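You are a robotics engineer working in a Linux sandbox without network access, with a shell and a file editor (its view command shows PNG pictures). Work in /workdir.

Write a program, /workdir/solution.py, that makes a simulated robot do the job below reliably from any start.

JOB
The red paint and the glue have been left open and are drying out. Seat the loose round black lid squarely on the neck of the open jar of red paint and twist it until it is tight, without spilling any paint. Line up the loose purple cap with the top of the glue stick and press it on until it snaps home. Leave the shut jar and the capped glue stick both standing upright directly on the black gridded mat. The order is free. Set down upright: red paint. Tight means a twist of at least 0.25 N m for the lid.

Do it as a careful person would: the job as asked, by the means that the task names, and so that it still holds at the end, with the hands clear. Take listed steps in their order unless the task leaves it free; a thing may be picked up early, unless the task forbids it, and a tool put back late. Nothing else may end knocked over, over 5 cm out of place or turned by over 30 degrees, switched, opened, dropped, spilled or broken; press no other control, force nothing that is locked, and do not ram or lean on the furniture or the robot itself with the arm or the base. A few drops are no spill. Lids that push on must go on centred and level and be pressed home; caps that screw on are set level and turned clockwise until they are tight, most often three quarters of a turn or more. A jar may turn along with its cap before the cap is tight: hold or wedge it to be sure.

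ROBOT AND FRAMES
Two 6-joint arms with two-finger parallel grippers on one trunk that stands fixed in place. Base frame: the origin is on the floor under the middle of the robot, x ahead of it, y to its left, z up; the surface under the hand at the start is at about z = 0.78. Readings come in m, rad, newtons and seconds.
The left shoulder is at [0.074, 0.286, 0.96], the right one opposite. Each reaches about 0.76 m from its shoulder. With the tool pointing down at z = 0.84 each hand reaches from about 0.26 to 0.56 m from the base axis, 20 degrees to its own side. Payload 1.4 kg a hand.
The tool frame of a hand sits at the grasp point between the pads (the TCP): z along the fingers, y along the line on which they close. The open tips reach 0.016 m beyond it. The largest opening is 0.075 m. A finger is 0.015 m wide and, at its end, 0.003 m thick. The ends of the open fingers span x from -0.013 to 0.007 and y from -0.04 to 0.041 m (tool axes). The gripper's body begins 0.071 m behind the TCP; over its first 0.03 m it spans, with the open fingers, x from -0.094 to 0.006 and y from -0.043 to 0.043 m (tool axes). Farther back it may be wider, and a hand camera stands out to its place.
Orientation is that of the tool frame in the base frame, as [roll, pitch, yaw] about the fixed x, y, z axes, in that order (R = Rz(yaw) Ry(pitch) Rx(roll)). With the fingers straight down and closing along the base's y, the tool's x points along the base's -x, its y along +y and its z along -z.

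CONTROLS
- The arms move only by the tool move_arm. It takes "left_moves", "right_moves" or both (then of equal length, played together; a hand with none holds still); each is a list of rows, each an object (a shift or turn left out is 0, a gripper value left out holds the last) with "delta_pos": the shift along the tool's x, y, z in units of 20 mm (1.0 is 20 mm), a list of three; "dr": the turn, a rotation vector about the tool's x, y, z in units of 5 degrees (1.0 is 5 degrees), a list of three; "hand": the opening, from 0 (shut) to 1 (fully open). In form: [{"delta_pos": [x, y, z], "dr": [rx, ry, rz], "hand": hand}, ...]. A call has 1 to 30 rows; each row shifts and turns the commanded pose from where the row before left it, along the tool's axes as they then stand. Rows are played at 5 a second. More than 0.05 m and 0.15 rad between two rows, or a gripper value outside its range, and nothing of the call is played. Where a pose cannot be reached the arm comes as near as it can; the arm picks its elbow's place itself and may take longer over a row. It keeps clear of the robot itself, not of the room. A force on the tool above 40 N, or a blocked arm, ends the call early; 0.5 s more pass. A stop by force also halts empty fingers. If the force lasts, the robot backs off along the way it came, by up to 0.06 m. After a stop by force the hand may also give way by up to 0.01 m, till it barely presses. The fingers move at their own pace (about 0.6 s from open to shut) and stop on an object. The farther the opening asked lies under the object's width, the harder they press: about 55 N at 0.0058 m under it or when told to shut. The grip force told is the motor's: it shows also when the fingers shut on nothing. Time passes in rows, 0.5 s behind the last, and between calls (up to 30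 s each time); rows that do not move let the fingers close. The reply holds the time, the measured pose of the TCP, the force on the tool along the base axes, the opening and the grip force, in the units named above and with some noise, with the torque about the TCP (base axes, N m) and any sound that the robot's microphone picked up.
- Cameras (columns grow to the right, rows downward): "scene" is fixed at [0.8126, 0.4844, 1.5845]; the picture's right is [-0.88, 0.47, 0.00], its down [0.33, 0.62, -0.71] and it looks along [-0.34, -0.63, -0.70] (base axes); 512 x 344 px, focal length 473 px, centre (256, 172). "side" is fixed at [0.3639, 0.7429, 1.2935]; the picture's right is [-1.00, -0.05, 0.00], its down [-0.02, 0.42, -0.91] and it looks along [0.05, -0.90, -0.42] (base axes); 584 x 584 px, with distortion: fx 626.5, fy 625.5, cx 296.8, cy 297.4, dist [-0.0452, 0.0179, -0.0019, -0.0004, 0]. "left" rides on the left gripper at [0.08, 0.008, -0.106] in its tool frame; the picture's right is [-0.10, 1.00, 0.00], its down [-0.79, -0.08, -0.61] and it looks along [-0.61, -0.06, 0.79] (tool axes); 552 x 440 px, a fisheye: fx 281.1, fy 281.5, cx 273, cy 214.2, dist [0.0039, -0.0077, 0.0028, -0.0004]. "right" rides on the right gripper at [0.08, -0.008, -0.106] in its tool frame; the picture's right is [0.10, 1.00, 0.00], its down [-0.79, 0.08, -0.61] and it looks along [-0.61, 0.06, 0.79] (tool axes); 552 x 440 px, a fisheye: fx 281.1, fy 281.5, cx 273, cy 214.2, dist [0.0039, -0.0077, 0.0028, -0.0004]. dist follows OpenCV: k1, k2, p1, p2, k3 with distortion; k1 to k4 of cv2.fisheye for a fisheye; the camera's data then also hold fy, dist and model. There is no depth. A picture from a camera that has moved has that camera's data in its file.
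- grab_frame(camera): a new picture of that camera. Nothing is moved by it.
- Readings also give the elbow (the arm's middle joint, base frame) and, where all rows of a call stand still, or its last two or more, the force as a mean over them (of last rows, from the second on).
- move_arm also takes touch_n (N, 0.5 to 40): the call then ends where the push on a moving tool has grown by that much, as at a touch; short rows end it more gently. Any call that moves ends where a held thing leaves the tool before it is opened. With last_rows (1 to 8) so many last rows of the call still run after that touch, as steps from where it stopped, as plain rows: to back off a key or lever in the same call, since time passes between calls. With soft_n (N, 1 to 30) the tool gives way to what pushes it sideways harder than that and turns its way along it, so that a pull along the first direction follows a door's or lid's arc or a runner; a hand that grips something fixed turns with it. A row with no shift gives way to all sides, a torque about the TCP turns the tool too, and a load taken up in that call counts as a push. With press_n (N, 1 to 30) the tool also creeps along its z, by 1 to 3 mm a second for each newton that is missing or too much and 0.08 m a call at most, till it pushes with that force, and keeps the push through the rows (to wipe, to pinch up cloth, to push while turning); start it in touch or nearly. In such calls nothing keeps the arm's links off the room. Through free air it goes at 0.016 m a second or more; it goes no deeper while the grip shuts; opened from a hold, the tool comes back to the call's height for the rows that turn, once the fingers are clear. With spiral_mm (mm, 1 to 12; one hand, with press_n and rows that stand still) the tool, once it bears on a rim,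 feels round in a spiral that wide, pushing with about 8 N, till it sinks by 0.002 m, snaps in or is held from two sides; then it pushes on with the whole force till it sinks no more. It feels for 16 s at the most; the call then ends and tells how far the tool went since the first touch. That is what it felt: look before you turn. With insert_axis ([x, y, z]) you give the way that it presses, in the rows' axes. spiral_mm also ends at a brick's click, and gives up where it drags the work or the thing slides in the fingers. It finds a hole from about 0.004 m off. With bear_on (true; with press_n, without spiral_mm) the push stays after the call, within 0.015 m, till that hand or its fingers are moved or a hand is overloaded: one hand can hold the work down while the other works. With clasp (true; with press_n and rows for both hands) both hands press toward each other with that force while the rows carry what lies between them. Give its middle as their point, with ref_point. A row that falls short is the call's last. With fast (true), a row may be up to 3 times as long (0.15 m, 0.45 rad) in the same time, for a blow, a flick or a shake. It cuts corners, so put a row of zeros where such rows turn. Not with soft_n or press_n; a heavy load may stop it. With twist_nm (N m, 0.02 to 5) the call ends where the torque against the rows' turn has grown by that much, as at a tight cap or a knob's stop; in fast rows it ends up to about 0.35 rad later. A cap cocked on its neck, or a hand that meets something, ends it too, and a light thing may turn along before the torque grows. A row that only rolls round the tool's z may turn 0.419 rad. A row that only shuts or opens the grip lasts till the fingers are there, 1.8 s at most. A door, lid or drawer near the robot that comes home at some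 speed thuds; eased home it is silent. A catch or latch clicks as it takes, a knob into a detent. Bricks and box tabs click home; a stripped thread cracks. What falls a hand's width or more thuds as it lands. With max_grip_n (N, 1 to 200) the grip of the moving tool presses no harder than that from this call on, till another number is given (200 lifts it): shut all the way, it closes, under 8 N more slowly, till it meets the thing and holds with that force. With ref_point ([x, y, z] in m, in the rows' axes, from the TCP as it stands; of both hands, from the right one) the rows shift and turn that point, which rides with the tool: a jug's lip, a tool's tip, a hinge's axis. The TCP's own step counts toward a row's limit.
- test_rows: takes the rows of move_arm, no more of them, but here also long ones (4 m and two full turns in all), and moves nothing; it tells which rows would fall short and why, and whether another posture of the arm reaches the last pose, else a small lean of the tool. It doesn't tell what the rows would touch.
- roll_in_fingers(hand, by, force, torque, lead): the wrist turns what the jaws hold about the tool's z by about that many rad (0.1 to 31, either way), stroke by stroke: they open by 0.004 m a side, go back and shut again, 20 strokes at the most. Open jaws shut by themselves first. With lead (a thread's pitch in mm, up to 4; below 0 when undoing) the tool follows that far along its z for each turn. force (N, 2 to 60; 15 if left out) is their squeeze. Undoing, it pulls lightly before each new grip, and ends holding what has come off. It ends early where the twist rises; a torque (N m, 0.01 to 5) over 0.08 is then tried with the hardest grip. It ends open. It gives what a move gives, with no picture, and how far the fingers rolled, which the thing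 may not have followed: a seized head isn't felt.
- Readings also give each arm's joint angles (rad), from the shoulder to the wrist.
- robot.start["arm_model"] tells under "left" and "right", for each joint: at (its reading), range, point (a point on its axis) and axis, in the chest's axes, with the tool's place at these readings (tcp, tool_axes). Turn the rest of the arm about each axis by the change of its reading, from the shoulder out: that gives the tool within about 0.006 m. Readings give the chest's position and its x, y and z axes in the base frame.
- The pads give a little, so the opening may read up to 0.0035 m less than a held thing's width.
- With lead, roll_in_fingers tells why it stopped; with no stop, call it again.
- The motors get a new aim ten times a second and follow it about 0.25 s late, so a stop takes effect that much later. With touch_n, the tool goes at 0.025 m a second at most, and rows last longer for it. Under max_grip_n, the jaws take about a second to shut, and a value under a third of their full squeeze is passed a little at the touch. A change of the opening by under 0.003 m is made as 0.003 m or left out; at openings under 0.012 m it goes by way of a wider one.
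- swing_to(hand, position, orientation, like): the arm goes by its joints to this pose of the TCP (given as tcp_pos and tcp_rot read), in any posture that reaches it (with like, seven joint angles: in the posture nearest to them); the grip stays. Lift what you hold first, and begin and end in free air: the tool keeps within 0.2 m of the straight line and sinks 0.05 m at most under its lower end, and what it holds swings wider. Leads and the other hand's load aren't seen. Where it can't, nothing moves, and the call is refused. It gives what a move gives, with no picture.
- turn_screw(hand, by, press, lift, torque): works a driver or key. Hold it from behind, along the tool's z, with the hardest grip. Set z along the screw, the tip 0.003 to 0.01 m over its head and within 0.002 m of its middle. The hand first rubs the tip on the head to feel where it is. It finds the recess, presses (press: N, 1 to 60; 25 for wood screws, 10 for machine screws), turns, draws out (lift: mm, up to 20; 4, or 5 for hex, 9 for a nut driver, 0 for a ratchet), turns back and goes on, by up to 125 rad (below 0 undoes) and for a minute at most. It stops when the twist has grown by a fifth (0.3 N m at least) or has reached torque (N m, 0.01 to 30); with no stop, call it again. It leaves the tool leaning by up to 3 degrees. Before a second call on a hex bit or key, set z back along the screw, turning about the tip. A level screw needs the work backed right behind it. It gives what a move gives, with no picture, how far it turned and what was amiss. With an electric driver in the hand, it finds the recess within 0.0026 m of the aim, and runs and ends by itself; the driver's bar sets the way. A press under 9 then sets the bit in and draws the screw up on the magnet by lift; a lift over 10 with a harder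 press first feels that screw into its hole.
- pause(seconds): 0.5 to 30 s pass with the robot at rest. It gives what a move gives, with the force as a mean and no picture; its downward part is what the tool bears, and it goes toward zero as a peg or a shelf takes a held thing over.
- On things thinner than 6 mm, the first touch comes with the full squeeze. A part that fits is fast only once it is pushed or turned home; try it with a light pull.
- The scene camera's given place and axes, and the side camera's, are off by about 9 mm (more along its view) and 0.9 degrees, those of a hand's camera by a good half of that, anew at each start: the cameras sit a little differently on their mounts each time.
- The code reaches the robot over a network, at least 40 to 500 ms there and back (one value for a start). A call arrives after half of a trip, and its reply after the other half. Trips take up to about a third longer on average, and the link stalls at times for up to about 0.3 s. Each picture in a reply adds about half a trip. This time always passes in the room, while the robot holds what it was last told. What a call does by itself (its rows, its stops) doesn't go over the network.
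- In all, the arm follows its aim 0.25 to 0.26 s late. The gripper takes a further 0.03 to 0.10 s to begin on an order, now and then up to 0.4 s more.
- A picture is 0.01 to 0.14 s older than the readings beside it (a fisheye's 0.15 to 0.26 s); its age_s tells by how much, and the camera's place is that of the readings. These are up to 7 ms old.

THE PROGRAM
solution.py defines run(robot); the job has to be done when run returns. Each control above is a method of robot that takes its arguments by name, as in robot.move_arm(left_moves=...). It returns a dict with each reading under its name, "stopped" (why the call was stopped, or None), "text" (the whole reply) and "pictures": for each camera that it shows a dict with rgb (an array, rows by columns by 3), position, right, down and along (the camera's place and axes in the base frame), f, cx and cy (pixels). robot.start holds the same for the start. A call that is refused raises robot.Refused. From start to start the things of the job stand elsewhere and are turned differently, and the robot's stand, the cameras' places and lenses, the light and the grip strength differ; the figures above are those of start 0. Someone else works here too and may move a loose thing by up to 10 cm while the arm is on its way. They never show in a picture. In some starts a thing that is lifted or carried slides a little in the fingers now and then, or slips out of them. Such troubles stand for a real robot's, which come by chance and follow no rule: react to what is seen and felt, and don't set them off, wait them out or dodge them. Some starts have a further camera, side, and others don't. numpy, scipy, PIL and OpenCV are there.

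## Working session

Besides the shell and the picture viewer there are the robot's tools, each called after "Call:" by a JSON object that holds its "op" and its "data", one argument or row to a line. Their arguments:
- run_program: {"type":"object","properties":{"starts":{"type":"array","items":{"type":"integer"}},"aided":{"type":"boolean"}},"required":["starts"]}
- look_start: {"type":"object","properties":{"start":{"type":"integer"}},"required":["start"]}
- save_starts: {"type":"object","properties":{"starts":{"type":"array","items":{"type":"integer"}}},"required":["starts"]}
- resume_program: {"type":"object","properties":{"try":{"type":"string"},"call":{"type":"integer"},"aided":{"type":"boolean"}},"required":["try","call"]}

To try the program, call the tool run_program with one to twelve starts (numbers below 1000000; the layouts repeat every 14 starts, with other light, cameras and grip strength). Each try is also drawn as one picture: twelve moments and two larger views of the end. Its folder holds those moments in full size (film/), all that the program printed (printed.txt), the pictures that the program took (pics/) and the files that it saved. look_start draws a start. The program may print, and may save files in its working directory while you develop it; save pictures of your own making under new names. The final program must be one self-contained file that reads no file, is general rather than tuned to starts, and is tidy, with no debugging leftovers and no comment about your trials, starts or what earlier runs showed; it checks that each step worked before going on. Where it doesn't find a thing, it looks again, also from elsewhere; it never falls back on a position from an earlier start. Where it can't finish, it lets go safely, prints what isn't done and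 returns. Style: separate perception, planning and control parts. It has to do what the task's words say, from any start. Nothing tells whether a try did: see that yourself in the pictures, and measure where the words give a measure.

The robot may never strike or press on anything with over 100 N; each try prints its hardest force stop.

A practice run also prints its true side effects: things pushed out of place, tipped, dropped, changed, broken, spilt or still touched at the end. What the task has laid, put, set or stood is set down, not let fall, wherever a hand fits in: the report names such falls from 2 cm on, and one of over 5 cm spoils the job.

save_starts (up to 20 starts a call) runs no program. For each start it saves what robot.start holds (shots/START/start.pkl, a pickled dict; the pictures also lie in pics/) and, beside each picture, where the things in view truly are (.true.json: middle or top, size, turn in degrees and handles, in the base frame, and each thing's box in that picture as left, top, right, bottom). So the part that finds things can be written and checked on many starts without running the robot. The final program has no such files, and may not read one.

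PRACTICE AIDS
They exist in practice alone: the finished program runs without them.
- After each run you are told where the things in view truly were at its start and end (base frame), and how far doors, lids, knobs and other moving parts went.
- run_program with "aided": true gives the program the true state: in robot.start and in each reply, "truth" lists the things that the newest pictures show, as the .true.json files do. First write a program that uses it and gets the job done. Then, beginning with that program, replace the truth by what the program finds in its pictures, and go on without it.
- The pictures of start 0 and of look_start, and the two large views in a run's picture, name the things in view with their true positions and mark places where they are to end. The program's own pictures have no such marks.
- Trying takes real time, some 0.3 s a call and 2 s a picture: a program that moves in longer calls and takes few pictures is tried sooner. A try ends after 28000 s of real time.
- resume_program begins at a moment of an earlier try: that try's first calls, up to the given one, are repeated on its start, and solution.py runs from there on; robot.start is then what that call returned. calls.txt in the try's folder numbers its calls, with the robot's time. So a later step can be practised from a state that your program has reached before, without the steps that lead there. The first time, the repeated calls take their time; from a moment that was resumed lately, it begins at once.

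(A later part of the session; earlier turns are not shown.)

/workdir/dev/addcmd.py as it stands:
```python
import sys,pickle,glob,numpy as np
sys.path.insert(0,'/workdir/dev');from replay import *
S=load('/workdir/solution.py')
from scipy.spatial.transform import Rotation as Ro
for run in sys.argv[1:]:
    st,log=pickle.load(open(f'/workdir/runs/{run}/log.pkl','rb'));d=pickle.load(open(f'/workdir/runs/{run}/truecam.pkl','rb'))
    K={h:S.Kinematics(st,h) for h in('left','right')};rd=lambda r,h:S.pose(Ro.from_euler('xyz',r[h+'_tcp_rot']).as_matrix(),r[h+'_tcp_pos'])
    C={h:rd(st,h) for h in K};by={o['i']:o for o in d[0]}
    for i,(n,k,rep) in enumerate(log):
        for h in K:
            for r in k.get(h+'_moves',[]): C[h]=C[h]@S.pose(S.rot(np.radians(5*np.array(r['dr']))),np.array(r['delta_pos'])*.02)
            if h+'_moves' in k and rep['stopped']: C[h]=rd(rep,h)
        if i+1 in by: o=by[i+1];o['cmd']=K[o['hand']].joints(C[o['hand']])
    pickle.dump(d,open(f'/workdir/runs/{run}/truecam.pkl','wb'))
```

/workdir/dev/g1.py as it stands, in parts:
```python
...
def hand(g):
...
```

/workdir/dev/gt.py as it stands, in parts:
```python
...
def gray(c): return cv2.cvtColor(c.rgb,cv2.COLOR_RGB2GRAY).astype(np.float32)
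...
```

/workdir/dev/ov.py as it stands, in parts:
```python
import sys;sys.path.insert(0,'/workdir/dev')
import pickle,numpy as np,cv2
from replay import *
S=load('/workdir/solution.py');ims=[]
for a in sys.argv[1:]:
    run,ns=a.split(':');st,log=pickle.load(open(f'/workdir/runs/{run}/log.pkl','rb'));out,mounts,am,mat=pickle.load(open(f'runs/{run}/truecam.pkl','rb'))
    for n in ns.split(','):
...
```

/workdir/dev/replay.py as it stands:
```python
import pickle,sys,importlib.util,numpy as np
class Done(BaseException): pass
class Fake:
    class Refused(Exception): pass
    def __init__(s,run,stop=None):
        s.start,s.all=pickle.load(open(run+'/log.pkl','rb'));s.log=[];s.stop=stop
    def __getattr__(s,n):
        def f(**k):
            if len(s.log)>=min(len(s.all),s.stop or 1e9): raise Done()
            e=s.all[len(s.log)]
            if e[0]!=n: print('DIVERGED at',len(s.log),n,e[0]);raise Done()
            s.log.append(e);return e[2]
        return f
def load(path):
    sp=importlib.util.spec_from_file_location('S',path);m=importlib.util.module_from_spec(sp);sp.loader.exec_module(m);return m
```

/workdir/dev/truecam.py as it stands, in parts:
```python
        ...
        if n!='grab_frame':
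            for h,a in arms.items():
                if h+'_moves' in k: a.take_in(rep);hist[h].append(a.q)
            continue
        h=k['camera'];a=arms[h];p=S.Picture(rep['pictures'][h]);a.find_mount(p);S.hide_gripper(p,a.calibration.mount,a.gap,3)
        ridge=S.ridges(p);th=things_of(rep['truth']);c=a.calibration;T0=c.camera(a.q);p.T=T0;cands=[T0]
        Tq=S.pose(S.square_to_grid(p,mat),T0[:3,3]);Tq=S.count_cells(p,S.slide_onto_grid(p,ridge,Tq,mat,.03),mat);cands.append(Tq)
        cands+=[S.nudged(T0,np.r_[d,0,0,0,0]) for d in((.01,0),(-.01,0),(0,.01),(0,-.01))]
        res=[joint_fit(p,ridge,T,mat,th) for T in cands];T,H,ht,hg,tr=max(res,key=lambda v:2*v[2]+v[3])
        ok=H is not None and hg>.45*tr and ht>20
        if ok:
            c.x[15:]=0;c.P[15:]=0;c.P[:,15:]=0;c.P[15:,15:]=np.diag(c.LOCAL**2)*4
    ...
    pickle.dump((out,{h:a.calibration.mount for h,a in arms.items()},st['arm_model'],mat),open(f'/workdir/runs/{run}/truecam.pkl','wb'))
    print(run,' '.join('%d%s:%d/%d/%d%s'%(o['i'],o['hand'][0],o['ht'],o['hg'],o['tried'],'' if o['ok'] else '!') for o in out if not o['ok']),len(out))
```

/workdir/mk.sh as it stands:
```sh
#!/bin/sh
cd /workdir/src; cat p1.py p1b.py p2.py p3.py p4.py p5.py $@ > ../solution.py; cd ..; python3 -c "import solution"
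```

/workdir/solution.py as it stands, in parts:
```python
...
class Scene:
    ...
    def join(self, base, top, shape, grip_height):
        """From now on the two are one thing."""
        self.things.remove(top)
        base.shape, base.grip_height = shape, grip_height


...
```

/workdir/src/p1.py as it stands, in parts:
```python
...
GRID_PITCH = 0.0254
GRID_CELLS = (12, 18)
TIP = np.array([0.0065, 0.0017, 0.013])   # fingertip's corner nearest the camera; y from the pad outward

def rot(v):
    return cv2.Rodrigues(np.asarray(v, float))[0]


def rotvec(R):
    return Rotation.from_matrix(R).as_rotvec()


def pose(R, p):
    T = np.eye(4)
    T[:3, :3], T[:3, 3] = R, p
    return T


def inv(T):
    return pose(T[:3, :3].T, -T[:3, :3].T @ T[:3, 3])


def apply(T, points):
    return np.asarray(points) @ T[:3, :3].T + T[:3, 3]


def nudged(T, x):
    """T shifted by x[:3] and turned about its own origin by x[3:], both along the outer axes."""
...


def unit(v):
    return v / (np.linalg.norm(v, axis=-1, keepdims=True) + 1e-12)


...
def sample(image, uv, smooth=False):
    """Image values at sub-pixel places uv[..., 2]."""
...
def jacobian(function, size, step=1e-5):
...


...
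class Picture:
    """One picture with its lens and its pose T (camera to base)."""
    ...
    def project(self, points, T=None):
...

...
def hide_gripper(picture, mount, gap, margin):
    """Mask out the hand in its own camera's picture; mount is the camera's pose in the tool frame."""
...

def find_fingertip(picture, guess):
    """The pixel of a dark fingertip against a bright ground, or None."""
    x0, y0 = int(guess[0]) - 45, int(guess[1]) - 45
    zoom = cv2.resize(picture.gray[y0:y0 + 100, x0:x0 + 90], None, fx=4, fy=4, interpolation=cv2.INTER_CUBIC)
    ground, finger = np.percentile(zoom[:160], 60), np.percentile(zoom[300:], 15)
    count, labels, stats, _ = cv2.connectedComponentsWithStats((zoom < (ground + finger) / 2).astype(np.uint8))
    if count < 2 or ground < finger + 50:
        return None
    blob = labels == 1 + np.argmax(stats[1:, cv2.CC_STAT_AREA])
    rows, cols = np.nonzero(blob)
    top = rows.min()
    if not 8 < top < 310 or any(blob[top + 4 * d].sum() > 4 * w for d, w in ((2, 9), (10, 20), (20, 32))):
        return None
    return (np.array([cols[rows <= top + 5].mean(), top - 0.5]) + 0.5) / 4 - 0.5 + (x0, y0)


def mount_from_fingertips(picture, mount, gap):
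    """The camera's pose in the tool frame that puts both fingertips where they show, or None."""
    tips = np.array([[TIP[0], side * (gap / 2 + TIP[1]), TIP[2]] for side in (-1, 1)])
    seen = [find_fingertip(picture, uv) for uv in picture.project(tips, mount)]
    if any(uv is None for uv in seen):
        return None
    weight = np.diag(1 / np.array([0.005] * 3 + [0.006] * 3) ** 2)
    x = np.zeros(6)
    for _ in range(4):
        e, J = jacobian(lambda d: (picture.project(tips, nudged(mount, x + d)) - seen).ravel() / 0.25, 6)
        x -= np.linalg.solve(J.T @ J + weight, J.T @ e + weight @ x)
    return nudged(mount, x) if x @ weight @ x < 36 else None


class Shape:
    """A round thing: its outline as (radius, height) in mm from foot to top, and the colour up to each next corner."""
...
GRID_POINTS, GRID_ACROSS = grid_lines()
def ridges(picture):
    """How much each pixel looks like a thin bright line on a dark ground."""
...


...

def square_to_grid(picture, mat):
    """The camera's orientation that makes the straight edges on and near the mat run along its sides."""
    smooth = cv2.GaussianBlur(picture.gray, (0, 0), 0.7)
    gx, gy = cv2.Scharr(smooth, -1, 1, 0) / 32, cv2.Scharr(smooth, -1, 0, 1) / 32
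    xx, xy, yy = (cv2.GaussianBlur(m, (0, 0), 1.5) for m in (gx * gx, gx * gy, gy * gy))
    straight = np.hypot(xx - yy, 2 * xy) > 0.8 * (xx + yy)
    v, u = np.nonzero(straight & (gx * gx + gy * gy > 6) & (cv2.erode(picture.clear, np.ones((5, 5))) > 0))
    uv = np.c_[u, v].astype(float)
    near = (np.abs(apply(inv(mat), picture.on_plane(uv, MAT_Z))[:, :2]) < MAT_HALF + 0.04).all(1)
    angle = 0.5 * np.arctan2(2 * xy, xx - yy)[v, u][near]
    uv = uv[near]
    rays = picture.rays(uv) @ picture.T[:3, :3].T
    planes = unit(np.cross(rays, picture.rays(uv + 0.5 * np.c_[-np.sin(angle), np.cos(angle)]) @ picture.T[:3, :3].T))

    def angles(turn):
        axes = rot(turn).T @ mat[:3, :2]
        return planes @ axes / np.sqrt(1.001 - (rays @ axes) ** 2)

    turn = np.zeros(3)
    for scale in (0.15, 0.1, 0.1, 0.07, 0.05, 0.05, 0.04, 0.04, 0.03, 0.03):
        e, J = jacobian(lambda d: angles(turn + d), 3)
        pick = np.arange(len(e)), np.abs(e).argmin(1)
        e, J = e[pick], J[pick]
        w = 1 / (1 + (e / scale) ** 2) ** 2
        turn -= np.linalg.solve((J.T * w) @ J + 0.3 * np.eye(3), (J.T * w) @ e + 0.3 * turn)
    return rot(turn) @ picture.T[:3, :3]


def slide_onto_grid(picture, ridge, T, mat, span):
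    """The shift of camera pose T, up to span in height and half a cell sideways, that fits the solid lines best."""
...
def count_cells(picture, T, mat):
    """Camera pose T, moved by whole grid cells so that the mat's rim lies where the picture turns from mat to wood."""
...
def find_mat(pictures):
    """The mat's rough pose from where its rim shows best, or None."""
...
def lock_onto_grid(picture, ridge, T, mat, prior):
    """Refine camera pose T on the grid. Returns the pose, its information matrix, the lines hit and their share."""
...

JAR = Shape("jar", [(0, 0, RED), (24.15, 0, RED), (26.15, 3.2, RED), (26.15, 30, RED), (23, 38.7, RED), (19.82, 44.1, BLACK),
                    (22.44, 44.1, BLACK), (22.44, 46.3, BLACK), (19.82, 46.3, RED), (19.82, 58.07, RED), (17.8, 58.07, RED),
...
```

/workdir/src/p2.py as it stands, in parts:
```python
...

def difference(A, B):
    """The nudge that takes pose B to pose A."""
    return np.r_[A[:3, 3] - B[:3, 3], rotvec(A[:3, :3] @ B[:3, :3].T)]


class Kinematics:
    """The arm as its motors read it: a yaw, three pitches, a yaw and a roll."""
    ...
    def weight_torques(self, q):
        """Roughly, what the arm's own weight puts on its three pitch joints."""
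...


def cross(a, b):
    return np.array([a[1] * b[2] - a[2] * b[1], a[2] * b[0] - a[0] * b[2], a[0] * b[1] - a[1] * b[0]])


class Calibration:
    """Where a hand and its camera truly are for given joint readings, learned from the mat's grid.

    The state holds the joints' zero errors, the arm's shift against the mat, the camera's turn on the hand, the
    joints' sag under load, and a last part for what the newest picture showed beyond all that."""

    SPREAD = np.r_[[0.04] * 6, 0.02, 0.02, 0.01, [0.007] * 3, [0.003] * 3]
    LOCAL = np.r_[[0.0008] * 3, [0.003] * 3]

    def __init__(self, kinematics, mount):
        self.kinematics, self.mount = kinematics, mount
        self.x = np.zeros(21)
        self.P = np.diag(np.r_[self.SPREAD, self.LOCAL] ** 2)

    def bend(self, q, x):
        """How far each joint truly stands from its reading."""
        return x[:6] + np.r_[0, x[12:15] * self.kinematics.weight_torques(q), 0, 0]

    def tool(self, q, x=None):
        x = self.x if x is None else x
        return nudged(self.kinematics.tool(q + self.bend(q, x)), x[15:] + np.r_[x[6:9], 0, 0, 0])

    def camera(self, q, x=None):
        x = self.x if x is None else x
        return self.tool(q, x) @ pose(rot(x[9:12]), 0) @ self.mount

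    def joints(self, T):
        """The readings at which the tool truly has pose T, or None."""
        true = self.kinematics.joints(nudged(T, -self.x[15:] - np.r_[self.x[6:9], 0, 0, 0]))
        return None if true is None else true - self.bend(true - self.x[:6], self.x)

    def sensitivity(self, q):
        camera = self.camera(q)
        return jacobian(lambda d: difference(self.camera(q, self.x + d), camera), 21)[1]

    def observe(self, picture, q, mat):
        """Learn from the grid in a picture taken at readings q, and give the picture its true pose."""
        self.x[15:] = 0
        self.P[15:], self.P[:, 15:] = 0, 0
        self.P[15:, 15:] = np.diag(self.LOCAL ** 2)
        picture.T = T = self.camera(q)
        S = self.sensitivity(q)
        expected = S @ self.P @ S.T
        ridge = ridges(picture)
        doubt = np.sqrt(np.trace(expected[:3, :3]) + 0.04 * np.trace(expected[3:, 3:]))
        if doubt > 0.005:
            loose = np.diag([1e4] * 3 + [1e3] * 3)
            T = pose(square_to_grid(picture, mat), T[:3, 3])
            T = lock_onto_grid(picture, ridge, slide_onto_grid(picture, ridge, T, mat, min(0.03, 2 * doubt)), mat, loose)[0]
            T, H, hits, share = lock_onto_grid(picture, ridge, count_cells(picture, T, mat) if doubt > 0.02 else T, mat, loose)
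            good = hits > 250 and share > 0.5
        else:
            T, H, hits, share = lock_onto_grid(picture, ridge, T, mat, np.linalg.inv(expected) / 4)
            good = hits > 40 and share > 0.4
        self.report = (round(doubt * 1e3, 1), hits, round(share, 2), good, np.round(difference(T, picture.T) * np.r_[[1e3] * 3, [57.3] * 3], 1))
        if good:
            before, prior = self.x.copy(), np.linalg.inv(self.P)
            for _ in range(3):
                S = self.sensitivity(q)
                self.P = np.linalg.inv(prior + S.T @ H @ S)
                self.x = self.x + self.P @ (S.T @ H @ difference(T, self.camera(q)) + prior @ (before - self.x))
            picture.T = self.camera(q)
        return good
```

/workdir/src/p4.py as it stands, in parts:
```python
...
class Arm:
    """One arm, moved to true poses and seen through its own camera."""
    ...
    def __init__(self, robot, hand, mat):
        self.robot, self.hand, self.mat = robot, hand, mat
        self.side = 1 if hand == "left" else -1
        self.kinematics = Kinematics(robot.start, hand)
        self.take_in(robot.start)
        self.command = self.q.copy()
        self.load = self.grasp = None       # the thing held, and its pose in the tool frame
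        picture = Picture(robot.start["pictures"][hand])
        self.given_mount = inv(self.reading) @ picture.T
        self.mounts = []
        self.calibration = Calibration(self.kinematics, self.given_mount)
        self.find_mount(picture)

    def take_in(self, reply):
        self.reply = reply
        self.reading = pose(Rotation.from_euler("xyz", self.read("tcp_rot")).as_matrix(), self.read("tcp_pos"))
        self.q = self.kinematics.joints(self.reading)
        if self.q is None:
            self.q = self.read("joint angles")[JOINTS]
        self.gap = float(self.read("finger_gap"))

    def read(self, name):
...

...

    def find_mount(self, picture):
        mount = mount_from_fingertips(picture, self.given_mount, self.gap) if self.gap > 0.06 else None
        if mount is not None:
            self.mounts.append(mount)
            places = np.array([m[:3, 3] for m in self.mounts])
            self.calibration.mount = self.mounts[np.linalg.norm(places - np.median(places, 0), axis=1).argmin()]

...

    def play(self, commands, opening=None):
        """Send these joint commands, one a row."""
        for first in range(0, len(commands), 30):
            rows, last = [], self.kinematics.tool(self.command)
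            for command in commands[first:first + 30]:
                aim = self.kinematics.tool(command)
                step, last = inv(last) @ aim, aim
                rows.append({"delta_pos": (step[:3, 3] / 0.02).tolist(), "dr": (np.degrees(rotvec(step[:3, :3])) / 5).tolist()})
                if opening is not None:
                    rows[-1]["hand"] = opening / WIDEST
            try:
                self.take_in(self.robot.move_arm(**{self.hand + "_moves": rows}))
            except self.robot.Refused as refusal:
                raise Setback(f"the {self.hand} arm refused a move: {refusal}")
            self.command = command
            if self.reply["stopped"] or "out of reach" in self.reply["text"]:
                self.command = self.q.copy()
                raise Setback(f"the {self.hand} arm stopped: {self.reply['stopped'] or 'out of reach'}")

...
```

View /workdir/pics/z.png

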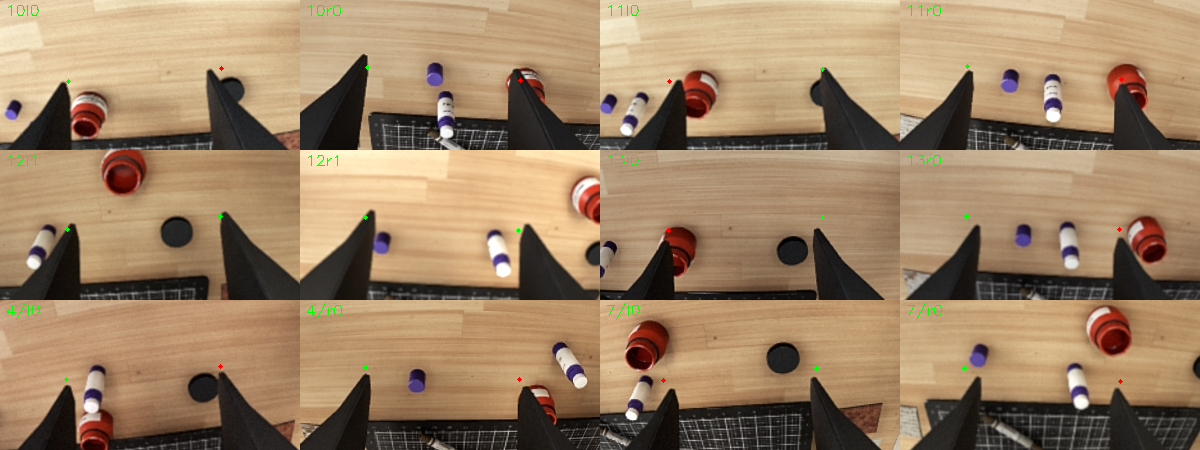

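```bash
cd /workdir && python3 - <<'E'
s=open('src/p1.py').read()
s=s.replace('''def find_fingertip(picture, guess):
    """The pixel of a dark fingertip against a bright ground, or None."""
    x0, y0 = int(guess[0]) - 45, int(guess[1]) - 45
    zoom = cv2.resize(picture.gray[y0:y0 + 100, x0:x0 + 90], None''','''def find_fingertip(gray, guess):
    """The pixel of a dark fingertip against a bright ground, or None."""
    x0, y0 = int(guess[0]) - 45, int(guess[1]) - 45
    zoom = cv2.resize(gray[y0:y0 + 100, x0:x0 + 90], None''')
s=s.replace('''def mount_from_fingertips(picture, mount, gap):
    """The camera's pose in the tool frame that puts both fingertips where they show, or None."""
    tips = np.array([[TIP[0], side * (gap / 2 + TIP[1]), TIP[2]] for side in (-1, 1)])
    seen = [find_fingertip(picture, uv) for uv in picture.project(tips, mount)]''','''def mount_from_fingertips(pictures, mount, gap):
    """The camera's pose in the tool frame that puts both fingertips where they show, or None.

    Over pictures from several places only the fingers stay dark, as they ride with the camera."""
    picture, brightest = pictures[0], np.max([p.gray for p in pictures], 0)
    tips = np.array([[TIP[0], side * (gap / 2 + TIP[1]), TIP[2]] for side in (-1, 1)])
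    seen = [find_fingertip(brightest, uv) for uv in picture.project(tips, mount)]''')
open('src/p1.py','w').write(s)
s=open('src/p4.py').read()
a=s.index('        picture = Picture(robot.start');b=s.index('    def take_in')
s=s[:a]+'''        self.finger_pictures = [Picture(robot.start["pictures"][hand])]
        self.calibration = Calibration(self.kinematics, inv(self.reading) @ self.finger_pictures[0].T)

'''+s[b:]
a=s.index('    def find_mount');b=s.index('    def play')
s=s[:a]+'''    def grab(self):
        return Picture(self.robot.grab_frame(camera=self.hand)["pictures"][self.hand])

    def find_mount(self):
        """Try, with one more picture of the open fingers, to learn how the camera sits. Returns whether that worked."""
        self.finger_pictures.append(self.grab())
        mount = mount_from_fingertips(self.finger_pictures, self.calibration.mount, self.gap)
        if mount is not None:
            self.calibration.mount = mount
        return mount is not None

    def look(self):
        picture = self.grab()
        hide_gripper(picture, self.calibration.mount, self.gap, 3)
        picture.locked = self.calibration.observe(picture, self.q, self.mat)
        return picture

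'''+s[b:]
open('src/p4.py','w').write(s)
s=open('dev/truecam.py').read()
s=s.replace("a.find_mount(p);","")
s=s.replace("    for i,(n,k,rep) in enumerate(log):\n","""    for h,a in arms.items():
        ps=list(a.finger_pictures);gap=a.gap
        for n,k,rep in log:
            if n=='move_arm': gap=rep[h+'_finger_gap']
            elif k['camera']==h and gap>.074 and len(ps)<5: ps.append(S.Picture(rep['pictures'][h]))
        ms=[S.mount_from_fingertips(ps[:n],a.calibration.mount,.075) for n in range(1,6)];print(run,h,[None if m is None else (S.difference(m,a.calibration.mount)[:3]*1e3).round(1).tolist() for m in ms])
        ms=[m for m in ms if m is not None]
        if ms: a.calibration.mount=ms[-1]
    for i,(n,k,rep) in enumerate(log):
""")
s=s.replace("print(run,' '.join","0 and print(run,' '.join")
open('dev/truecam.py','w').write(s)
E
./mk.sh; (python3 dev/truecam.py 019_start4 019_start7 019_start10 &  python3 dev/truecam.py 019_start11 019_start12 019_start13; wait); python3 dev/addcmd.py 019_start4 019_start7 019_start10 019_start11 019_start12 019_start13
(python3 dev/model.py dir dir,tshift > /tmp/a &  python3 dev/model.py dir,tilt dir,tshift,tilt >/tmp/b; wait; cat /tmp/a /tmp/b)
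```

```text
019_start4 left [None, None, [1.8, -0.2, 1.8], [1.7, -0.2, 1.9], [1.7, -0.2, 2.0]]
019_start4 right [None, None, None, [-1.2, -1.5, 7.0], [-1.1, -1.5, 7.1]]
019_start7 left [None, [9.3, -0.3, -7.1], [9.3, -0.4, -7.1], [9.3, -0.3, -7.0], [9.3, -0.3, -7.1]]
019_start7 right [None, None, None, None, [11.6, -3.6, -11.7]]
019_start10 left [None, None, None, [2.5, 5.0, -4.7], [2.5, 5.0, -4.7]]
019_start10 right [None, [-5.3, 2.7, -3.6], [-5.3, 2.7, -3.6], [-5.2, 2.8, -4.0], [-5.0, 2.7, -4.1]]
019_start11 left [None, [3.5, -2.5, -7.0], [3.5, -2.5, -7.0], [3.5, -2.5, -7.0], [3.4, -2.5, -7.0]]
019_start11 right [None, None, None, [1.6, -0.7, 1.1], [1.6, -0.6, 1.1]]
019_start12 left [[-1.6, -2.4, -2.5], [-1.6, -2.4, -2.5], [-1.7, -2.4, -2.5], [-1.6, -2.4, -2.6], [-1.6, -2.4, -2.6]]
019_start12 right [[-4.8, -3.0, 0.5], [-4.8, -3.0, 0.5], [-4.8, -3.0, 0.5], [-4.8, -2.9, 0.5], [-4.9, -2.9, 0.5]]
019_start13 left [None, None, None, [4.9, 2.7, 1.3], [4.8, 2.7, 1.4]]
019_start13 right [None, None, [7.8, -3.9, -5.3], [8.0, -3.7, -5.7], [8.1, -3.7, -5.7]]
['dir'] [382. 343. 494. 325. 927. 261. 722. 360. 550. 404.] 4769
['dir', 'tshift'] [361. 339. 477. 311. 917. 262. 731. 338. 495. 400.] 4631
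     off mean [ -2.9  -1.3  -9.2 -12.1   5.6  17.5] sd [ 5.1  6.1 14.  33.5 15.4 38.8]
     shift mean [-4.1 -0.1 -1. ] sd [8.5 2.3 2. ]
     turn mean [-1.1 -1.9  0.1] sd [3.7 6.8 1.3]
     sag mean [0.4 1.7 2.3] sd [0.4 1.7 1.7]
     dir mean [-2.2 -0.4 -0.2 -0.2 -1.  -0.3] sd [0.3 0.2 0.3 0.6 0.9 0.5]
     tshift mean [-1.   0.1  0.9] sd [0.7 0.5 0.9]
['dir', 'tilt'] [345. 309. 339. 309. 870. 243. 457. 314. 472. 265.] 3922
     off mean [ -2.9   8.1  -1.7 -12.4  -0.6  18.6] sd [ 5.3  9.  11.3 33.  17.1 36.6]
     shift mean [-3.  -0.1 -1.9] sd [8.4 2.4 2.4]
     turn mean [-1.4 -0.4 -1.2] sd [3.2 5.9 9.4]
     sag mean [ 0.5 -0.2  3.2] sd [0.3 1.  1.1]
     dir mean [-2.3 -0.5 -0.2 -0.3 -0.7 -0.5] sd [0.3 0.2 0.2 0.4 0.5 0.6]
     tilt mean [ -0.4 -11.8] sd [3.1 4. ]
['dir', 'tshift', 'tilt'] [330. 311. 340. 290. 848. 246. 470. 282. 425. 263.] 3805
     off mean [ -2.9   6.7  -3.5 -11.   -0.6  19.2] sd [ 5.1  8.9 12.4 33.2 16.6 39.3]
     shift mean [-3.3  0.1 -1.6] sd [8.3 2.3 2.1]
     turn mean [-1.5 -1.7  0.1] sd [3.4 6.2 1.4]
     sag mean [0.5 0.4 3.6] sd [0.3 1.2 1.4]
     dir mean [-2.2 -0.5 -0.2 -0.2 -1.  -0.3] sd [0.2 0.2 0.3 0.5 0.4 0.5]
     tshift mean [-0.8  0.2  0.9] sd [0.4 0.5 0.8]
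     tilt mean [ -0.  -11.9] sd [3.1 4.1]
```

```bash
cd /workdir && python3 - <<'E'
s=open('src/p1.py').read()
s=s.replace("TIP = np.array([0.0065, 0.0017, 0.013])","TIP = np.array([0.0065, 0.0014, 0.013])")
s=s.replace('''def square_to_grid(''','''def grid_contrast(picture, ridge, T, mat):
    """For the weaker way of the grid, how much brighter its solid lines show than the dashed ones midway between them."""
    across = GRID_ACROSS * GRID_PITCH / 2
    uv = picture.project(apply(mat, GRID_POINTS + across * np.array([0, -1, 1])[:, None, None]), T)
    seen = (sample(picture.clear, uv) > 0.99).all(0) & (np.linalg.norm(uv[1] - uv[2], axis=1) > 6)
    solid, before, after = np.clip(sample(ridge, uv), 0, None)
    return min((solid[way].sum() + 10) / ((before + after)[way].sum() / 2 + 30) for way in (GRID_ACROSS[:, :2].T > 0) & seen)


def square_to_grid(''')
open('src/p1.py','w').write(s)
E
./mk.sh; cat > dev/t_contrast.py <<'E'
import sys;sys.path.insert(0,'/workdir/dev')
import pickle,numpy as np,glob
from replay import *
S=load('/workdir/solution.py');np.set_printoptions(precision=1,suppress=True,linewidth=200)
rows=[]
for f in sorted(glob.glob('runs/019*/log.pkl')):
    st,log=pickle.load(open(f,'rb'));out,mounts,am,mat=pickle.load(open(f.replace('log','truecam'),'rb'))
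    for o in out:
        if o['H'] is None: continue
        p=S.Picture(log[o['i']-1][2]['pictures'][o['hand']]);S.hide_gripper(p,mounts[o['hand']],o['gap'],3);r=S.ridges(p);v=[]
        for d in((0,0),(.0127,0),(0,.0127),(-.0127,0),(.006,-.006)):
            T,H,hits,share=S.lock_onto_grid(p,r,S.nudged(o['T'],np.r_[d,0,0,0,0]),mat,np.diag([.004**-2]*3+[.01**-2]*3))
            v.append((np.linalg.norm(T[:3,3]-o['T'][:3,3])*1e3,hits,share,S.grid_contrast(p,r,T,mat)))
        rows.append((f[9:16],o['i'],v))
A=np.array([x for r in rows for x in r[2]]);good=A[:,0]<3;bad=A[:,0]>6
for name,k in(('good',good),('bad',bad)): print(name,k.sum(),'contrast pct',np.percentile(A[k,3],[0,2,10,50,90,98,100]),'share',100*np.percentile(A[k,2],[0,2,10,50,90,98,100]))
print('bad with high contrast',A[bad&(A[:,3]>1.1)]*[1,1,100,1]);print([(r[0],r[1],np.round(r[2][0],1).tolist()) for r in rows if r[2][0][3]<1.3])
E
python3 dev/t_contrast.py
```

```text
good 391 contrast pct [0.7 1.3 1.7 2.4 3.4 4.4 4.8] share [ 0.  34.7 42.6 56.9 76.3 87.9 95.7]
bad 809 contrast pct [0.2 0.2 0.3 0.5 0.9 1.6 3. ] share [ 0.  15.7 26.2 40.8 55.  68.6 86.8]
bad with high contrast [[  6.6 348.   29.7   2.4]
 [  8.4  58.   18.    1.4]
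 [  7.9 178.   31.3   1.3]
 [  8.  274.   27.9   2.1]
 [ 17.6  85.   29.    1.7]
 [  8.7  67.   29.3   1.3]
 [  8.9 324.   43.    2.4]
 [  9.3 489.   37.2   1.8]
 [ 11.  281.   45.2   1.9]
 [ 11.8 151.   34.6   2. ]
 [ 11.3 189.   40.3   2.2]
 [ 10.7 241.   45.    2.3]
 [  8.4 292.   28.    2. ]
 [  7.   49.   28.3   1.2]
 [  9.4 281.   41.    2.4]
 [ 17.5  98.   25.3   1.4]
 [  8.8 549.   48.8   1.3]
 [  9.  109.   37.6   1.4]
 [  8.4  47.   38.8   1.1]
 [ 13.4  43.   18.8   1.8]
 [ 13.3  31.   32.3   1.4]
 [  6.2 126.   60.    1.6]
 [ 17.4 129.   34.3   1.3]
 [ 11.6 241.   20.3   1.2]
 [  9.8 121.   27.3   1.5]
 [  7.6 103.   22.2   1.4]
 [ 10.5 166.   30.8   1.3]
 [  7.6  88.   35.2   1.1]
 [  8.5 142.   24.7   1.4]
 [  9.5 179.   30.    1.1]
 [  8.7 157.   26.8   1.2]
 [  8.8 141.   27.1   1.3]
 [ 10.4 176.   29.3   1.3]
 [ 11.   65.   21.2   1.1]
 [  9.9 213.   18.4   1.2]
 [  8.4 508.   39.5   1.8]
 [  9.7 139.   28.1   1.8]
 [  6.8  74.   25.2   1.1]
 [  8.2 164.   15.3   1.1]
 [  9.7 163.   14.7   1.4]
 [  6.7  83.   31.6   1.4]
 [  6.6  61.   36.7   1.5]
 [  7.6 152.   29.5   1.2]
 [ 10.7 264.   21.6   1.2]
 [  8.6 560.   42.5   1.8]
 [  7.6 162.   39.    1.2]
 [  7.2 122.   36.9   3. ]]
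[('start10', 22, [0.8, 64.0, 0.3, 1.1]), ('start11', 82, [0.5, 56.0, 0.3, 1.1]), ('start11', 150, [1.4, 97.0, 0.3, 1.2]), ('start12', 166, [0.6, 25.0, 0.1, 1.2]), ('start12', 168, [0.0, 0.0, 0.0, 0.7]), ('start13', 155, [4.2, 59.0, 0.2, 1.1]), ('start4/', 135, [1.5, 128.0, 0.4, 1.2])]
```

```bash
cd /workdir && python3 - <<'E'
s=open('src/p2.py').read()
a=s.index('class Calibration')
s=s[:a]+'''class Calibration:
    """Where a hand and its camera truly are for given joint readings, learned from the mat's grid.

    The state holds the joints' zero errors, the arm's shift and lean against the mat, the camera's turn on the hand,
    the joints' sag under load, and a last part for what the newest picture showed beyond all that."""

    ZERO, STAND, TURN, SAG, LOCAL = slice(0, 6), slice(6, 12), slice(12, 15), slice(15, 18), slice(18, 24)
    SPREAD = np.r_[0.01, 0.02, 0.025, 0.04, 0.03, 0.04, 0.02, 0.02, 0.005, 0.004, 0.012, 1e-4, [0.006] * 3,
                   0.001, 0.002, 0.004, [0.0007] * 3, [0.003] * 3]
    PLAY = np.array([2.4, 0.4, 0.2, 0.2, 1.0, 0.3]) * 1e-3      # half of each gear's backlash, rad

    def __init__(self, kinematics, mount):
        self.kinematics, self.mount = kinematics, mount
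        self.x, self.P = np.zeros(24), np.diag(self.SPREAD ** 2)
        self.slack = np.zeros(6)

    def moved(self, change):
        """Keep track of which flank each gear lies on."""
        self.slack = np.clip(self.slack + change, -self.PLAY, self.PLAY)

    def bend(self, q, x):
        """How far each joint truly stands from its reading."""
        return x[self.ZERO] - self.slack + np.r_[0, x[self.SAG] * self.kinematics.weight_torques(q), 0, 0]

    def stand(self, x):
        shoulder = pose(np.eye(3), self.kinematics.points[0])
        return nudged(shoulder, x[self.STAND]) @ inv(shoulder)

    def tool(self, q, x=None):
        x = self.x if x is None else x
        return nudged(self.stand(x) @ self.kinematics.tool(q + self.bend(q, x)), x[self.LOCAL])

    def camera(self, q, x=None):
        x = self.x if x is None else x
        return self.tool(q, x) @ pose(rot(x[self.TURN]), 0) @ self.mount

    def joints(self, T):
        """The readings at which the tool truly has pose T, or None."""
        true = self.kinematics.joints(inv(self.stand(self.x)) @ nudged(T, -self.x[self.LOCAL]))
        return None if true is None else true - self.bend(true - self.x[self.ZERO], self.x)

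    def sensitivity(self, q):
        camera = self.camera(q)
        return jacobian(lambda d: difference(self.camera(q, self.x + d), camera), len(self.x))[1]

    def observe(self, picture, q, mat):
        """Learn from the grid in a picture taken at readings q, and give the picture its true pose.

        Returns whether the grid was found."""
        self.x[self.LOCAL], self.P[self.LOCAL], self.P[:, self.LOCAL] = 0, 0, 0
        self.P[self.LOCAL, self.LOCAL] = np.diag(self.SPREAD[self.LOCAL] ** 2)
        picture.T, S = self.camera(q), self.sensitivity(q)
        found = pose_from_grid(picture, mat, S @ self.P @ S.T)
        if found is None:
            return False
        T, H = found
        before, prior = self.x.copy(), np.linalg.inv(self.P)
        for _ in range(3):
            S = self.sensitivity(q)
            self.P = np.linalg.inv(prior + S.T @ H @ S)
            self.x = self.x + self.P @ (S.T @ H @ difference(T, self.camera(q)) + prior @ (before - self.x))
        picture.T = self.camera(q)
        return True
'''
s=s.replace('''def difference(A, B):
    """The nudge that takes pose B to pose A."""
    return np.r_[A[:3, 3] - B[:3, 3], rotvec(A[:3, :3] @ B[:3, :3].T)]


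''','')
c='''def cross(a, b):
    return np.array([a[1] * b[2] - a[2] * b[1], a[2] * b[0] - a[0] * b[2], a[0] * b[1] - a[1] * b[0]])


'''
s=s.replace(c,'')
open('src/p2.py','w').write(s)
s=open('src/p1.py').read()
s=s.replace('''def unit(v):''','''def difference(A, B):
    """The nudge that takes pose B to pose A."""
    return np.r_[A[:3, 3] - B[:3, 3], rotvec(A[:3, :3] @ B[:3, :3].T)]


'''+c+'''def unit(v):''')
s=s.replace('''JAR = Shape("jar"''','''def pose_from_grid(picture, mat, doubt):
    """The camera's pose by the grid, with its information matrix, or None; doubt is the covariance of picture.T."""
    ridge, prior = ridges(picture), np.linalg.inv(doubt)
    spread = np.sqrt(np.trace(doubt[:3, :3]) + 0.04 * np.trace(doubt[3:, 3:]))
    best = (0.0, None)
    for afresh in (False, True):
        T = picture.T
        if afresh:
            T = pose(square_to_grid(picture, mat), T[:3, 3])
            T = slide_onto_grid(picture, ridge, T, mat, np.clip(2 * spread, 0.008, 0.03))
            T = count_cells(picture, lock_onto_grid(picture, ridge, T, mat, np.diag([1e4] * 3 + [1e3] * 3))[0], mat)
        elif spread > 0.02:
            continue
        T, H, hits, share = lock_onto_grid(picture, ridge, T, mat, prior / 9)
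        contrast, jump = grid_contrast(picture, ridge, T, mat), difference(T, picture.T)
        plausible = jump @ np.linalg.solve(4 * doubt + np.linalg.inv(H + prior / 100), jump) < 25
        if plausible and hits > (250 if spread > 0.02 else 60) and contrast > 1.4 and hits * contrast > best[0]:
            best = (hits * contrast, (T, H))
            if share > 0.6 and contrast > 2:
                break
    return best[1]


JAR = Shape("jar"''')
open('src/p1.py','w').write(s)
s=open('src/p4.py').read()
s=s.replace('''        self.take_in(robot.start)
        self.command = self.q.copy()
''','''        self.read_pose(robot.start)
        self.command = self.q.copy()
''').replace('''    def take_in(self, reply):
        self.reply = reply
''','''    def take_in(self, reply):
        before = self.q
        self.read_pose(reply)
        self.calibration.moved(self.q - before)

    def read_pose(self, reply):
        self.reply = reply
''')
open('src/p4.py','w').write(s)
E
./mk.sh; cat > dev/t_cal.py <<'E'
import sys;sys.path.insert(0,'/workdir/dev')
import pickle,numpy as np,glob,time
from replay import *
S=load('/workdir/solution.py');np.set_printoptions(precision=1,suppress=True,linewidth=200)
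class R:pass
for run in sys.argv[1:]:
    f=f'runs/{run}/log.pkl';st,log=pickle.load(open(f,'rb'));out,mounts,am,mat=pickle.load(open(f.replace('log','truecam'),'rb'));r=R();r.start=st
    m0=S.find_mat([S.Picture(d) for d in st['pictures'].values()]);G=mat@S.inv(m0)
    arms={h:S.Arm(r,h,m0) for h in mounts};by={o['i']:o for o in out};o2=[];t0=time.process_time()
    for h in arms: arms[h].calibration.mount=mounts[h]
    for i,(n,k,rep) in enumerate(log):
        if n=='move_arm':
            for h in arms:
                if h+'_moves' in k: arms[h].take_in(rep)
        elif i+1 in by:
            a=arms[k['camera']];c=a.calibration;p=S.Picture(rep['pictures'][a.hand]);S.hide_gripper(p,c.mount,a.gap,3);c.x[c.LOCAL]=0;pre=c.camera(a.q);ok=c.observe(p,a.q,m0);T=by[i+1]['T']
            e=lambda X:'%.0f/%.1f'%(1e3*np.linalg.norm(S.difference(G@X,T)[:3]),57.3*np.linalg.norm(S.difference(G@X,T)[3:]))
            big=np.linalg.norm(S.difference(G@pre,T)[:3])>.0025
            if big or not ok or np.linalg.norm(S.difference(G@p.T,T)[:3])>.002: o2.append('%d%s %s>%s'%(i+1,a.hand[0],e(pre),e(p.T) if ok else 'X'))
    print(run,len(out),'%.2fs'%((time.process_time()-t0)/len(out)),' | '.join(o2))
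E
(python3 dev/t_cal.py 019_start4 019_start7 019_start10 &  python3 dev/t_cal.py 019_start11 019_start12 019_start13; wait)
```

```text
019_start4 48 0.09s 3l 4/2.5>0/0.1 | 12r 15/5.9>0/0.0 | 78l 1/0.1>X | 95l 27/0.4>26/0.1 | 111l 27/0.4>25/0.0 | 119l 25/0.2>25/0.0 | 133l 3/0.3>2/0.2 | 135l 4/0.7>X
019_start7 10 0.06s 3l 23/4.6>0/0.0 | 12r 20/2.4>0/0.0
019_start10 46 0.08s 3l 6/1.3>0/0.0 | 12r 5/2.0>0/0.0 | 22r 1/0.1>X | 87l 3/0.4>3/0.4 | 175l 3/0.3>1/0.2 | 185r 2/0.4>X
019_start11 41 0.08s 3l 8/2.2>0/0.0 | 12r 10/1.1>0/0.0 | 82l 1/0.3>X | 114l 26/0.2>25/0.1 | 148l 5/0.9>5/0.7 | 150l 6/0.9>X
019_start12 50 0.07s 3l 8/2.9>0/0.0 | 12r 9/2.4>0/0.0 | 78l 2/0.4>2/0.4 | 81l 2/0.4>X | 97l 5/0.5>5/0.6 | 109l 4/0.6>4/0.6 | 124l 4/0.5>4/0.6 | 128l 2/0.5>2/0.4 | 156l 2/0.5>2/0.4 | 166r 3/0.8>X | 168r 3/0.7>X | 197l 1/0.1>X | 201l 1/0.2>X | 203l 5/0.7>5/0.6
019_start13 48 0.07s 3l 20/4.8>0/0.0 | 12r 11/2.4>0/0.0 | 153l 5/0.6>5/0.5 | 155l 5/0.8>X
```

```bash
cd /workdir && for r in 4 12 13 11; do echo == $r; grep -E "settle|bear|twist|heard|SLIP|^> [0-9]+ (mate|tighten|move)" runs/019_start$r/dev.txt | grep -v " 28 z\| 0 z" | sed -E 's/ +/ /g; s/look.*SLIP/SLIP/' | cut -c1-62 | tr '\n' ';' ; echo; done
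```

```text
== 4
> 18 mate cap glue stick 0.062; settle 1 [ 0.4 -0.2 -3.6] -> [-0.6 0. -1.1 -0. 0.1 -0.1]; SLIP [-0.6 1.3 1.8 -0.5 -0.4 0. ] e[-0.7 -0.1 0.5] t0/1; settle 1 [ 0.7 -0.8 -0.8] -> [ 0.3 0.1 -0.6 -0.1 -0. -0.1]; settle 7 [ 0.7 -1.8 -2.2] -> [ 1.1 1.2 1.1 0.3 -0.3 0. ]; !! 44 move_arm None ['heard: snap']; bear 44 8 z 64.2 [-0.7 -0.8 4.9] [ 0.15 -0.16 0.01]; bear 45 11 z 63.8 [-2. -2.2 8.6] [ 0.18 -0.16 0. ];> 49 move glue stick ((1.535 [0.57 0.14 0.79]) (1.562 [0.57 0.; settle 3 [ 2.5 -1.1 -2.8] -> [ 0.2 0.3 -0.5 0.2 0. 0.1];> 69 mate lid paint jar 0.052 0.663; settle 3 [ 2.6 -0.3 -4.8] -> [-0.5 0.8 -0.5 0. 0.1 0.1]; settle 3 [ 0.6 -0.8 4.3] -> [-0.1 -0.2 -0.4 0.2 0.2 0. ]; settle 1 [-0.7 -0. -2.4] -> [-0.3 -0.1 -0.3 -0. 0.1 -0.1]; bear 92 28.0 z 41.1 [-2.1 4. 23.8] [-0.04 -0.23 -0.07]; settle 0 [-0.4 0.8 -1.6] -> [-0.4 0.8 -1.6 0.5 0.2 -0.2]; bear 100 28.0 z 41.9 [-0.2 1.4 25.1] [-0.04 -0.18 0.01]; settle 0 [-0.4 0.1 -1.7] -> [-0.4 0.1 -1.7 0.1 0.1 -0.2]; bear 108 28.0 z 41.2 [ 1.4 0.4 26.2] [ 0.09 -0.11 -0.05]; settle 0 [-0.2 0.3 -1.1] -> [-0.2 0.3 -1.1 0.1 0.2 0. ]; bear 116 28.0 z 39.6 [ 1.4 0.2 26.3] [ 0.02 -0.16 0.03];> 122 tighten; settle 1 [-0. 1.5 -4.7] -> [ 0.1 0.2 0. 0.1 -0. 0. ]; settle 7 [ 1.9 -3.2 -3.7] -> [-2. 1. -2.9 0.4 0.3 -0. ]; = 151 twist 0.501 0.0s;> 159 move paint jar ((1.354 [ 0.58 -0.04 0.79]) (1.492 [0.58 ; settle 1 [ 0.2 -0.9 -3.3] -> [-0.1 -0.2 -0.9 0.1 0.1 -0.1];
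== 12
> 18 mate cap glue stick 0.062; settle 2 [ 2.7 1.2 -1.1] -> [ 0.5 0.8 -0.1 0.1 -0.1 0.2]; settle 7 [1.1 1.5 0.7] -> [-0.7 -0.4 0.1 0. -0. -0. ]; settle 2 [0.4 0.5 0.7] -> [ 0.3 -0.1 -0.4 -0.1 -0.1 0.1]; bear 45 8 z 68.9 [-6.1 -5.2 4.5] [ 0.14 -0.04 -0.04]; bear 46 13 z 67.6 [-1.6 -1. 11.8] [ 0.08 -0.06 0.02]; !! 47 move_arm None ['heard: snap']; bear 47 18 z 58.0 [ 0.5 -0.5 14.6] [ 0.03 0.04 -0.01]; bear 48 21 z 56.9 [ 0.3 0.3 19.9] [0.03 0.1 0.02];> 52 move glue stick ((1.345 [0.57 0.14 0.79]) (1.371 [0.57 0.; settle 4 [ 2.6 -0.9 -4.4] -> [ 0.5 -0. 0.5 -0.2 -0. 0.1];> 74 mate lid paint jar 0.052 0.663; settle 1 [ 0.9 0.1 -3.3] -> [ 0.9 -0.3 -0.2 0. 0.1 0.1]; settle 0 [-0. -0. 0.] -> [-0. -0. 0. -0. -0.1 0.1]; settle 7 [ 1.5 -0.9 2.6] -> [ 1.3 0.8 1.3 0. -0.1 -0.1]; settle 7 [-0. 0.6 0.1] -> [-0.3 -0.1 -0. -0.1 0. -0.1]; bear 110 28.0 z 45.9 [-1.2 0.8 25.9] [0.03 0.27 0. ]; settle 7 [ 1.7 -0.4 1.6] -> [ 0.5 -0.2 -0.5 -0.1 -0.1 -0. ]; bear 125 28.0 z 46.6 [-0.8 0. 24.1] [0. 0.17 0.01]; settle 4 [ 2. -0.1 1.2] -> [-0. -0.9 0.1 -0.2 -0.2 -0.2]; bear 137 28.0 z 46.0 [-1.5 0.1 23.1] [ 0.12 0.14 -0.07]; settle 2 [ 2.1 -0.5 2.1] -> [ 0.4 -0.6 0.8 -0.2 0. -0.3]; bear 147 28.0 z 45.3 [-1.2 1.3 24.4] [ 0.05 0.18 -0.1 ];> 153 tighten; settle 4 [ 0.1 -2.3 -2.6] -> [ 0.4 0. 0. -0.1 0. -0.2]; settle 7 [ 1.1 4.5 -3.1] -> [-1.8 -1.2 -2.2 -0.2 0.2 0.2]; = 185 twist 0.711 0.0s;> 193 move paint jar ((2.026 [0.58 0.07 0.79]) (2.269 [0.58 0.; settle 2 [ 0.2 -0.5 -2.8] -> [ 0.5 0.9 0.8 0.1 -0.2 0.2];
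== 13
> 18 mate cap glue stick 0.062; settle 1 [ 1. 0.5 -2.6] -> [ 0.1 0.6 -1.2 0. -0. -0.2]; SLIP [ 2.6 2.8 1.4 -0.4 0.5 -0. ] e[ 1.3 -12.5 -2.1] t1/1; settle 7 [ 0.1 0.6 -0.3] -> [ 0.5 0.2 2.8 0.1 -0.2 -0. ]; settle 7 [ 1.3 -0.6 2.8] -> [ 0.9 0.5 1.2 0.1 -0.2 -0.2]; bear 50 8 z 62.4 [-2.7 -1.2 2.3] [0.07 0.02 0.04]; !! 51 move_arm None ['heard: snap']; bear 51 13 z 60.3 [ 0.5 0. 11.5] [-0.04 0.03 -0.01]; bear 52 16 z 60.0 [ 1.3 0.9 15.6] [-0.08 0.04 0.05];> 56 move glue stick ((0.995 [ 0.57 -0.23 0.79]) (1.066 [ 0.57; settle 3 [ 1. -0.3 -4.1] -> [ 0.1 0.4 0.5 -0.1 -0.1 0.2]; SLIP [ 2.4 2. -3.5 -3.6 0.9 -0. ] e[ 2.7 3. -2.9] t4/2 | lid ;> 74 mate lid paint jar 0.052 0.663; settle 1 [ 0.2 -0.2 -3.2] -> [-0.5 0.4 -1.3 0.1 -0.1 -0.1]; settle 7 [ 0.1 -0.2 1.8] -> [-0.8 0.9 -4.1 0.2 0.2 -0. ]; settle 6 [-1.6 0.5 -2. ] -> [0.1 0.3 0.1 0. 0. 0.1]; bear 105 28.0 z 46.0 [-3.9 2.1 24.8] [-0.22 -0.08 0.04]; settle 4 [1.9 0.3 3.1] -> [ 0.2 -0.9 0.8 -0.3 -0.1 -0.2]; bear 117 28.0 z 45.4 [-1. 1.6 24.6] [-0.05 -0.06 -0.03]; settle 1 [1.9 0.1 1. ] -> [ 0.2 0.6 -1.6 0. 0. 0. ]; bear 126 28.0 z 45.6 [-0.1 -0.3 25.3] [-0.05 -0.04 -0.04]; settle 2 [ 1.1 0.7 -0.8] -> [ 0.3 0.3 -0.7 0. 0.1 -0.1]; bear 136 28.0 z 44.6 [-1.1 0.8 26.3] [-0.01 -0.1 -0.03];> 142 tighten; settle 1 [-0.1 2.3 -1.7] -> [ 0.6 0.6 -1.5 0.5 0.1 0.1]; settle 7 [ 4.2 1.9 -3.8] -> [-0.7 0.2 -0.4 0.1 0.3 0.1]; = 171 twist 0.505 0.0s;> 179 move paint jar ((1.610 [ 0.58 -0.06 0.79]) (1.703 [0.58 ; settle 3 [ 2.6 2.3 -5.1] -> [ 0.3 0. 0.3 -0.1 0.1 0.2]; SLIP [-2.6 0.3 -2.6 -3.9 -1.3 -0. ] e[-2.7 3.1 4.4] t4/1 | st; bear 198 3 z 7.9 [1.4 0.2 3.8] [-0.07 -0.04 -0.01];
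== 11
> 18 mate cap glue stick 0.062; settle 1 [ 2.7 -0.1 -2.6] -> [ 0.3 -0.1 -1.5 0. 0.2 -0.1]; settle 7 [ 0.1 1. -1.6] -> [-0. -0.1 0.8 0.2 -0.1 -0.1]; settle 5 [ 0. 0.3 -1.4] -> [ 0.2 0.2 -0.4 0. -0. -0. ]; bear 48 8 z 70.1 [-4.4 -2.4 4.6] [ 0. -0.03 0.01]; bear 49 13 z 69.1 [-0.6 0.3 11.7] [-0.02 -0.04 -0.02]; !! 50 move_arm None ['heard: snap']; bear 50 18 z 59.0 [-0.4 0.1 12.5] [-0.01 -0.03 0.07]; bear 51 21 z 58.2 [-1.2 -1.8 19.8] [-0.04 0.03 0. ];> 55 move glue stick ((0.887 [ 0.56 -0.25 0.79]) (1.220 [ 0.56; settle 4 [ 1. -0.5 -4.7] -> [ 0.9 0.3 1.2 0. -0.1 0.1];> 74 mate lid paint jar 0.052 0.663; settle 1 [ 1.1 2.5 -4.8] -> [-0.2 0.8 -1.7 0.1 0.1 0.1]; settle 5 [ 1.9 -1.6 4.2] -> [-0.1 0.2 -0.3 0. 0. 0. ]; settle 4 [ 1.3 -0.9 2.6] -> [ 0.2 0.2 -0.7 -0.1 0.2 -0.3]; bear 102 28.0 z 46.0 [-0.4 0.4 23.3] [-0.08 0.01 0.04]; settle 1 [ 0.9 0.7 -1.7] -> [ 0.1 0. -0.5 -0.1 -0. -0.1]; bear 111 28.0 z 45.0 [-0.2 0.7 25. ] [-0.21 -0.06 -0.06]; SLIP [ 2.4 2.8 -0.6 -6.6 -4.9 0. ] e[-2.7 -1.1 -0.3] t9/1; settle 1 [-0.2 0.4 -2.3] -> [ 0.5 0.2 -0.7 -0. -0. -0.1]; bear 120 28.0 z 44.1 [ 2.1 -2.2 25.5] [-0.1 0. -0.03]; SLIP [ 2.8 1.9 0. -5.8 -4.2 0. ] e[-2.8 -1.3 -0. ] t8/1; settle 3 [ 0.5 0.9 -2.4] -> [ 0.1 0.3 -0.8 0.1 0. 0. ]; bear 131 28.0 z 42.1 [-1.9 0.3 25. ] [-0.18 -0.06 0.04];> 137 tighten; settle 1 [ 0.3 1.5 -4.5] -> [ 0.8 0.3 -1.2 0.4 -0.2 -0.2]; settle 3 [ 8.4 -6.7 -8.2] -> [ 1.4 2.4 -6.9 0.9 0.3 0.7];
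```

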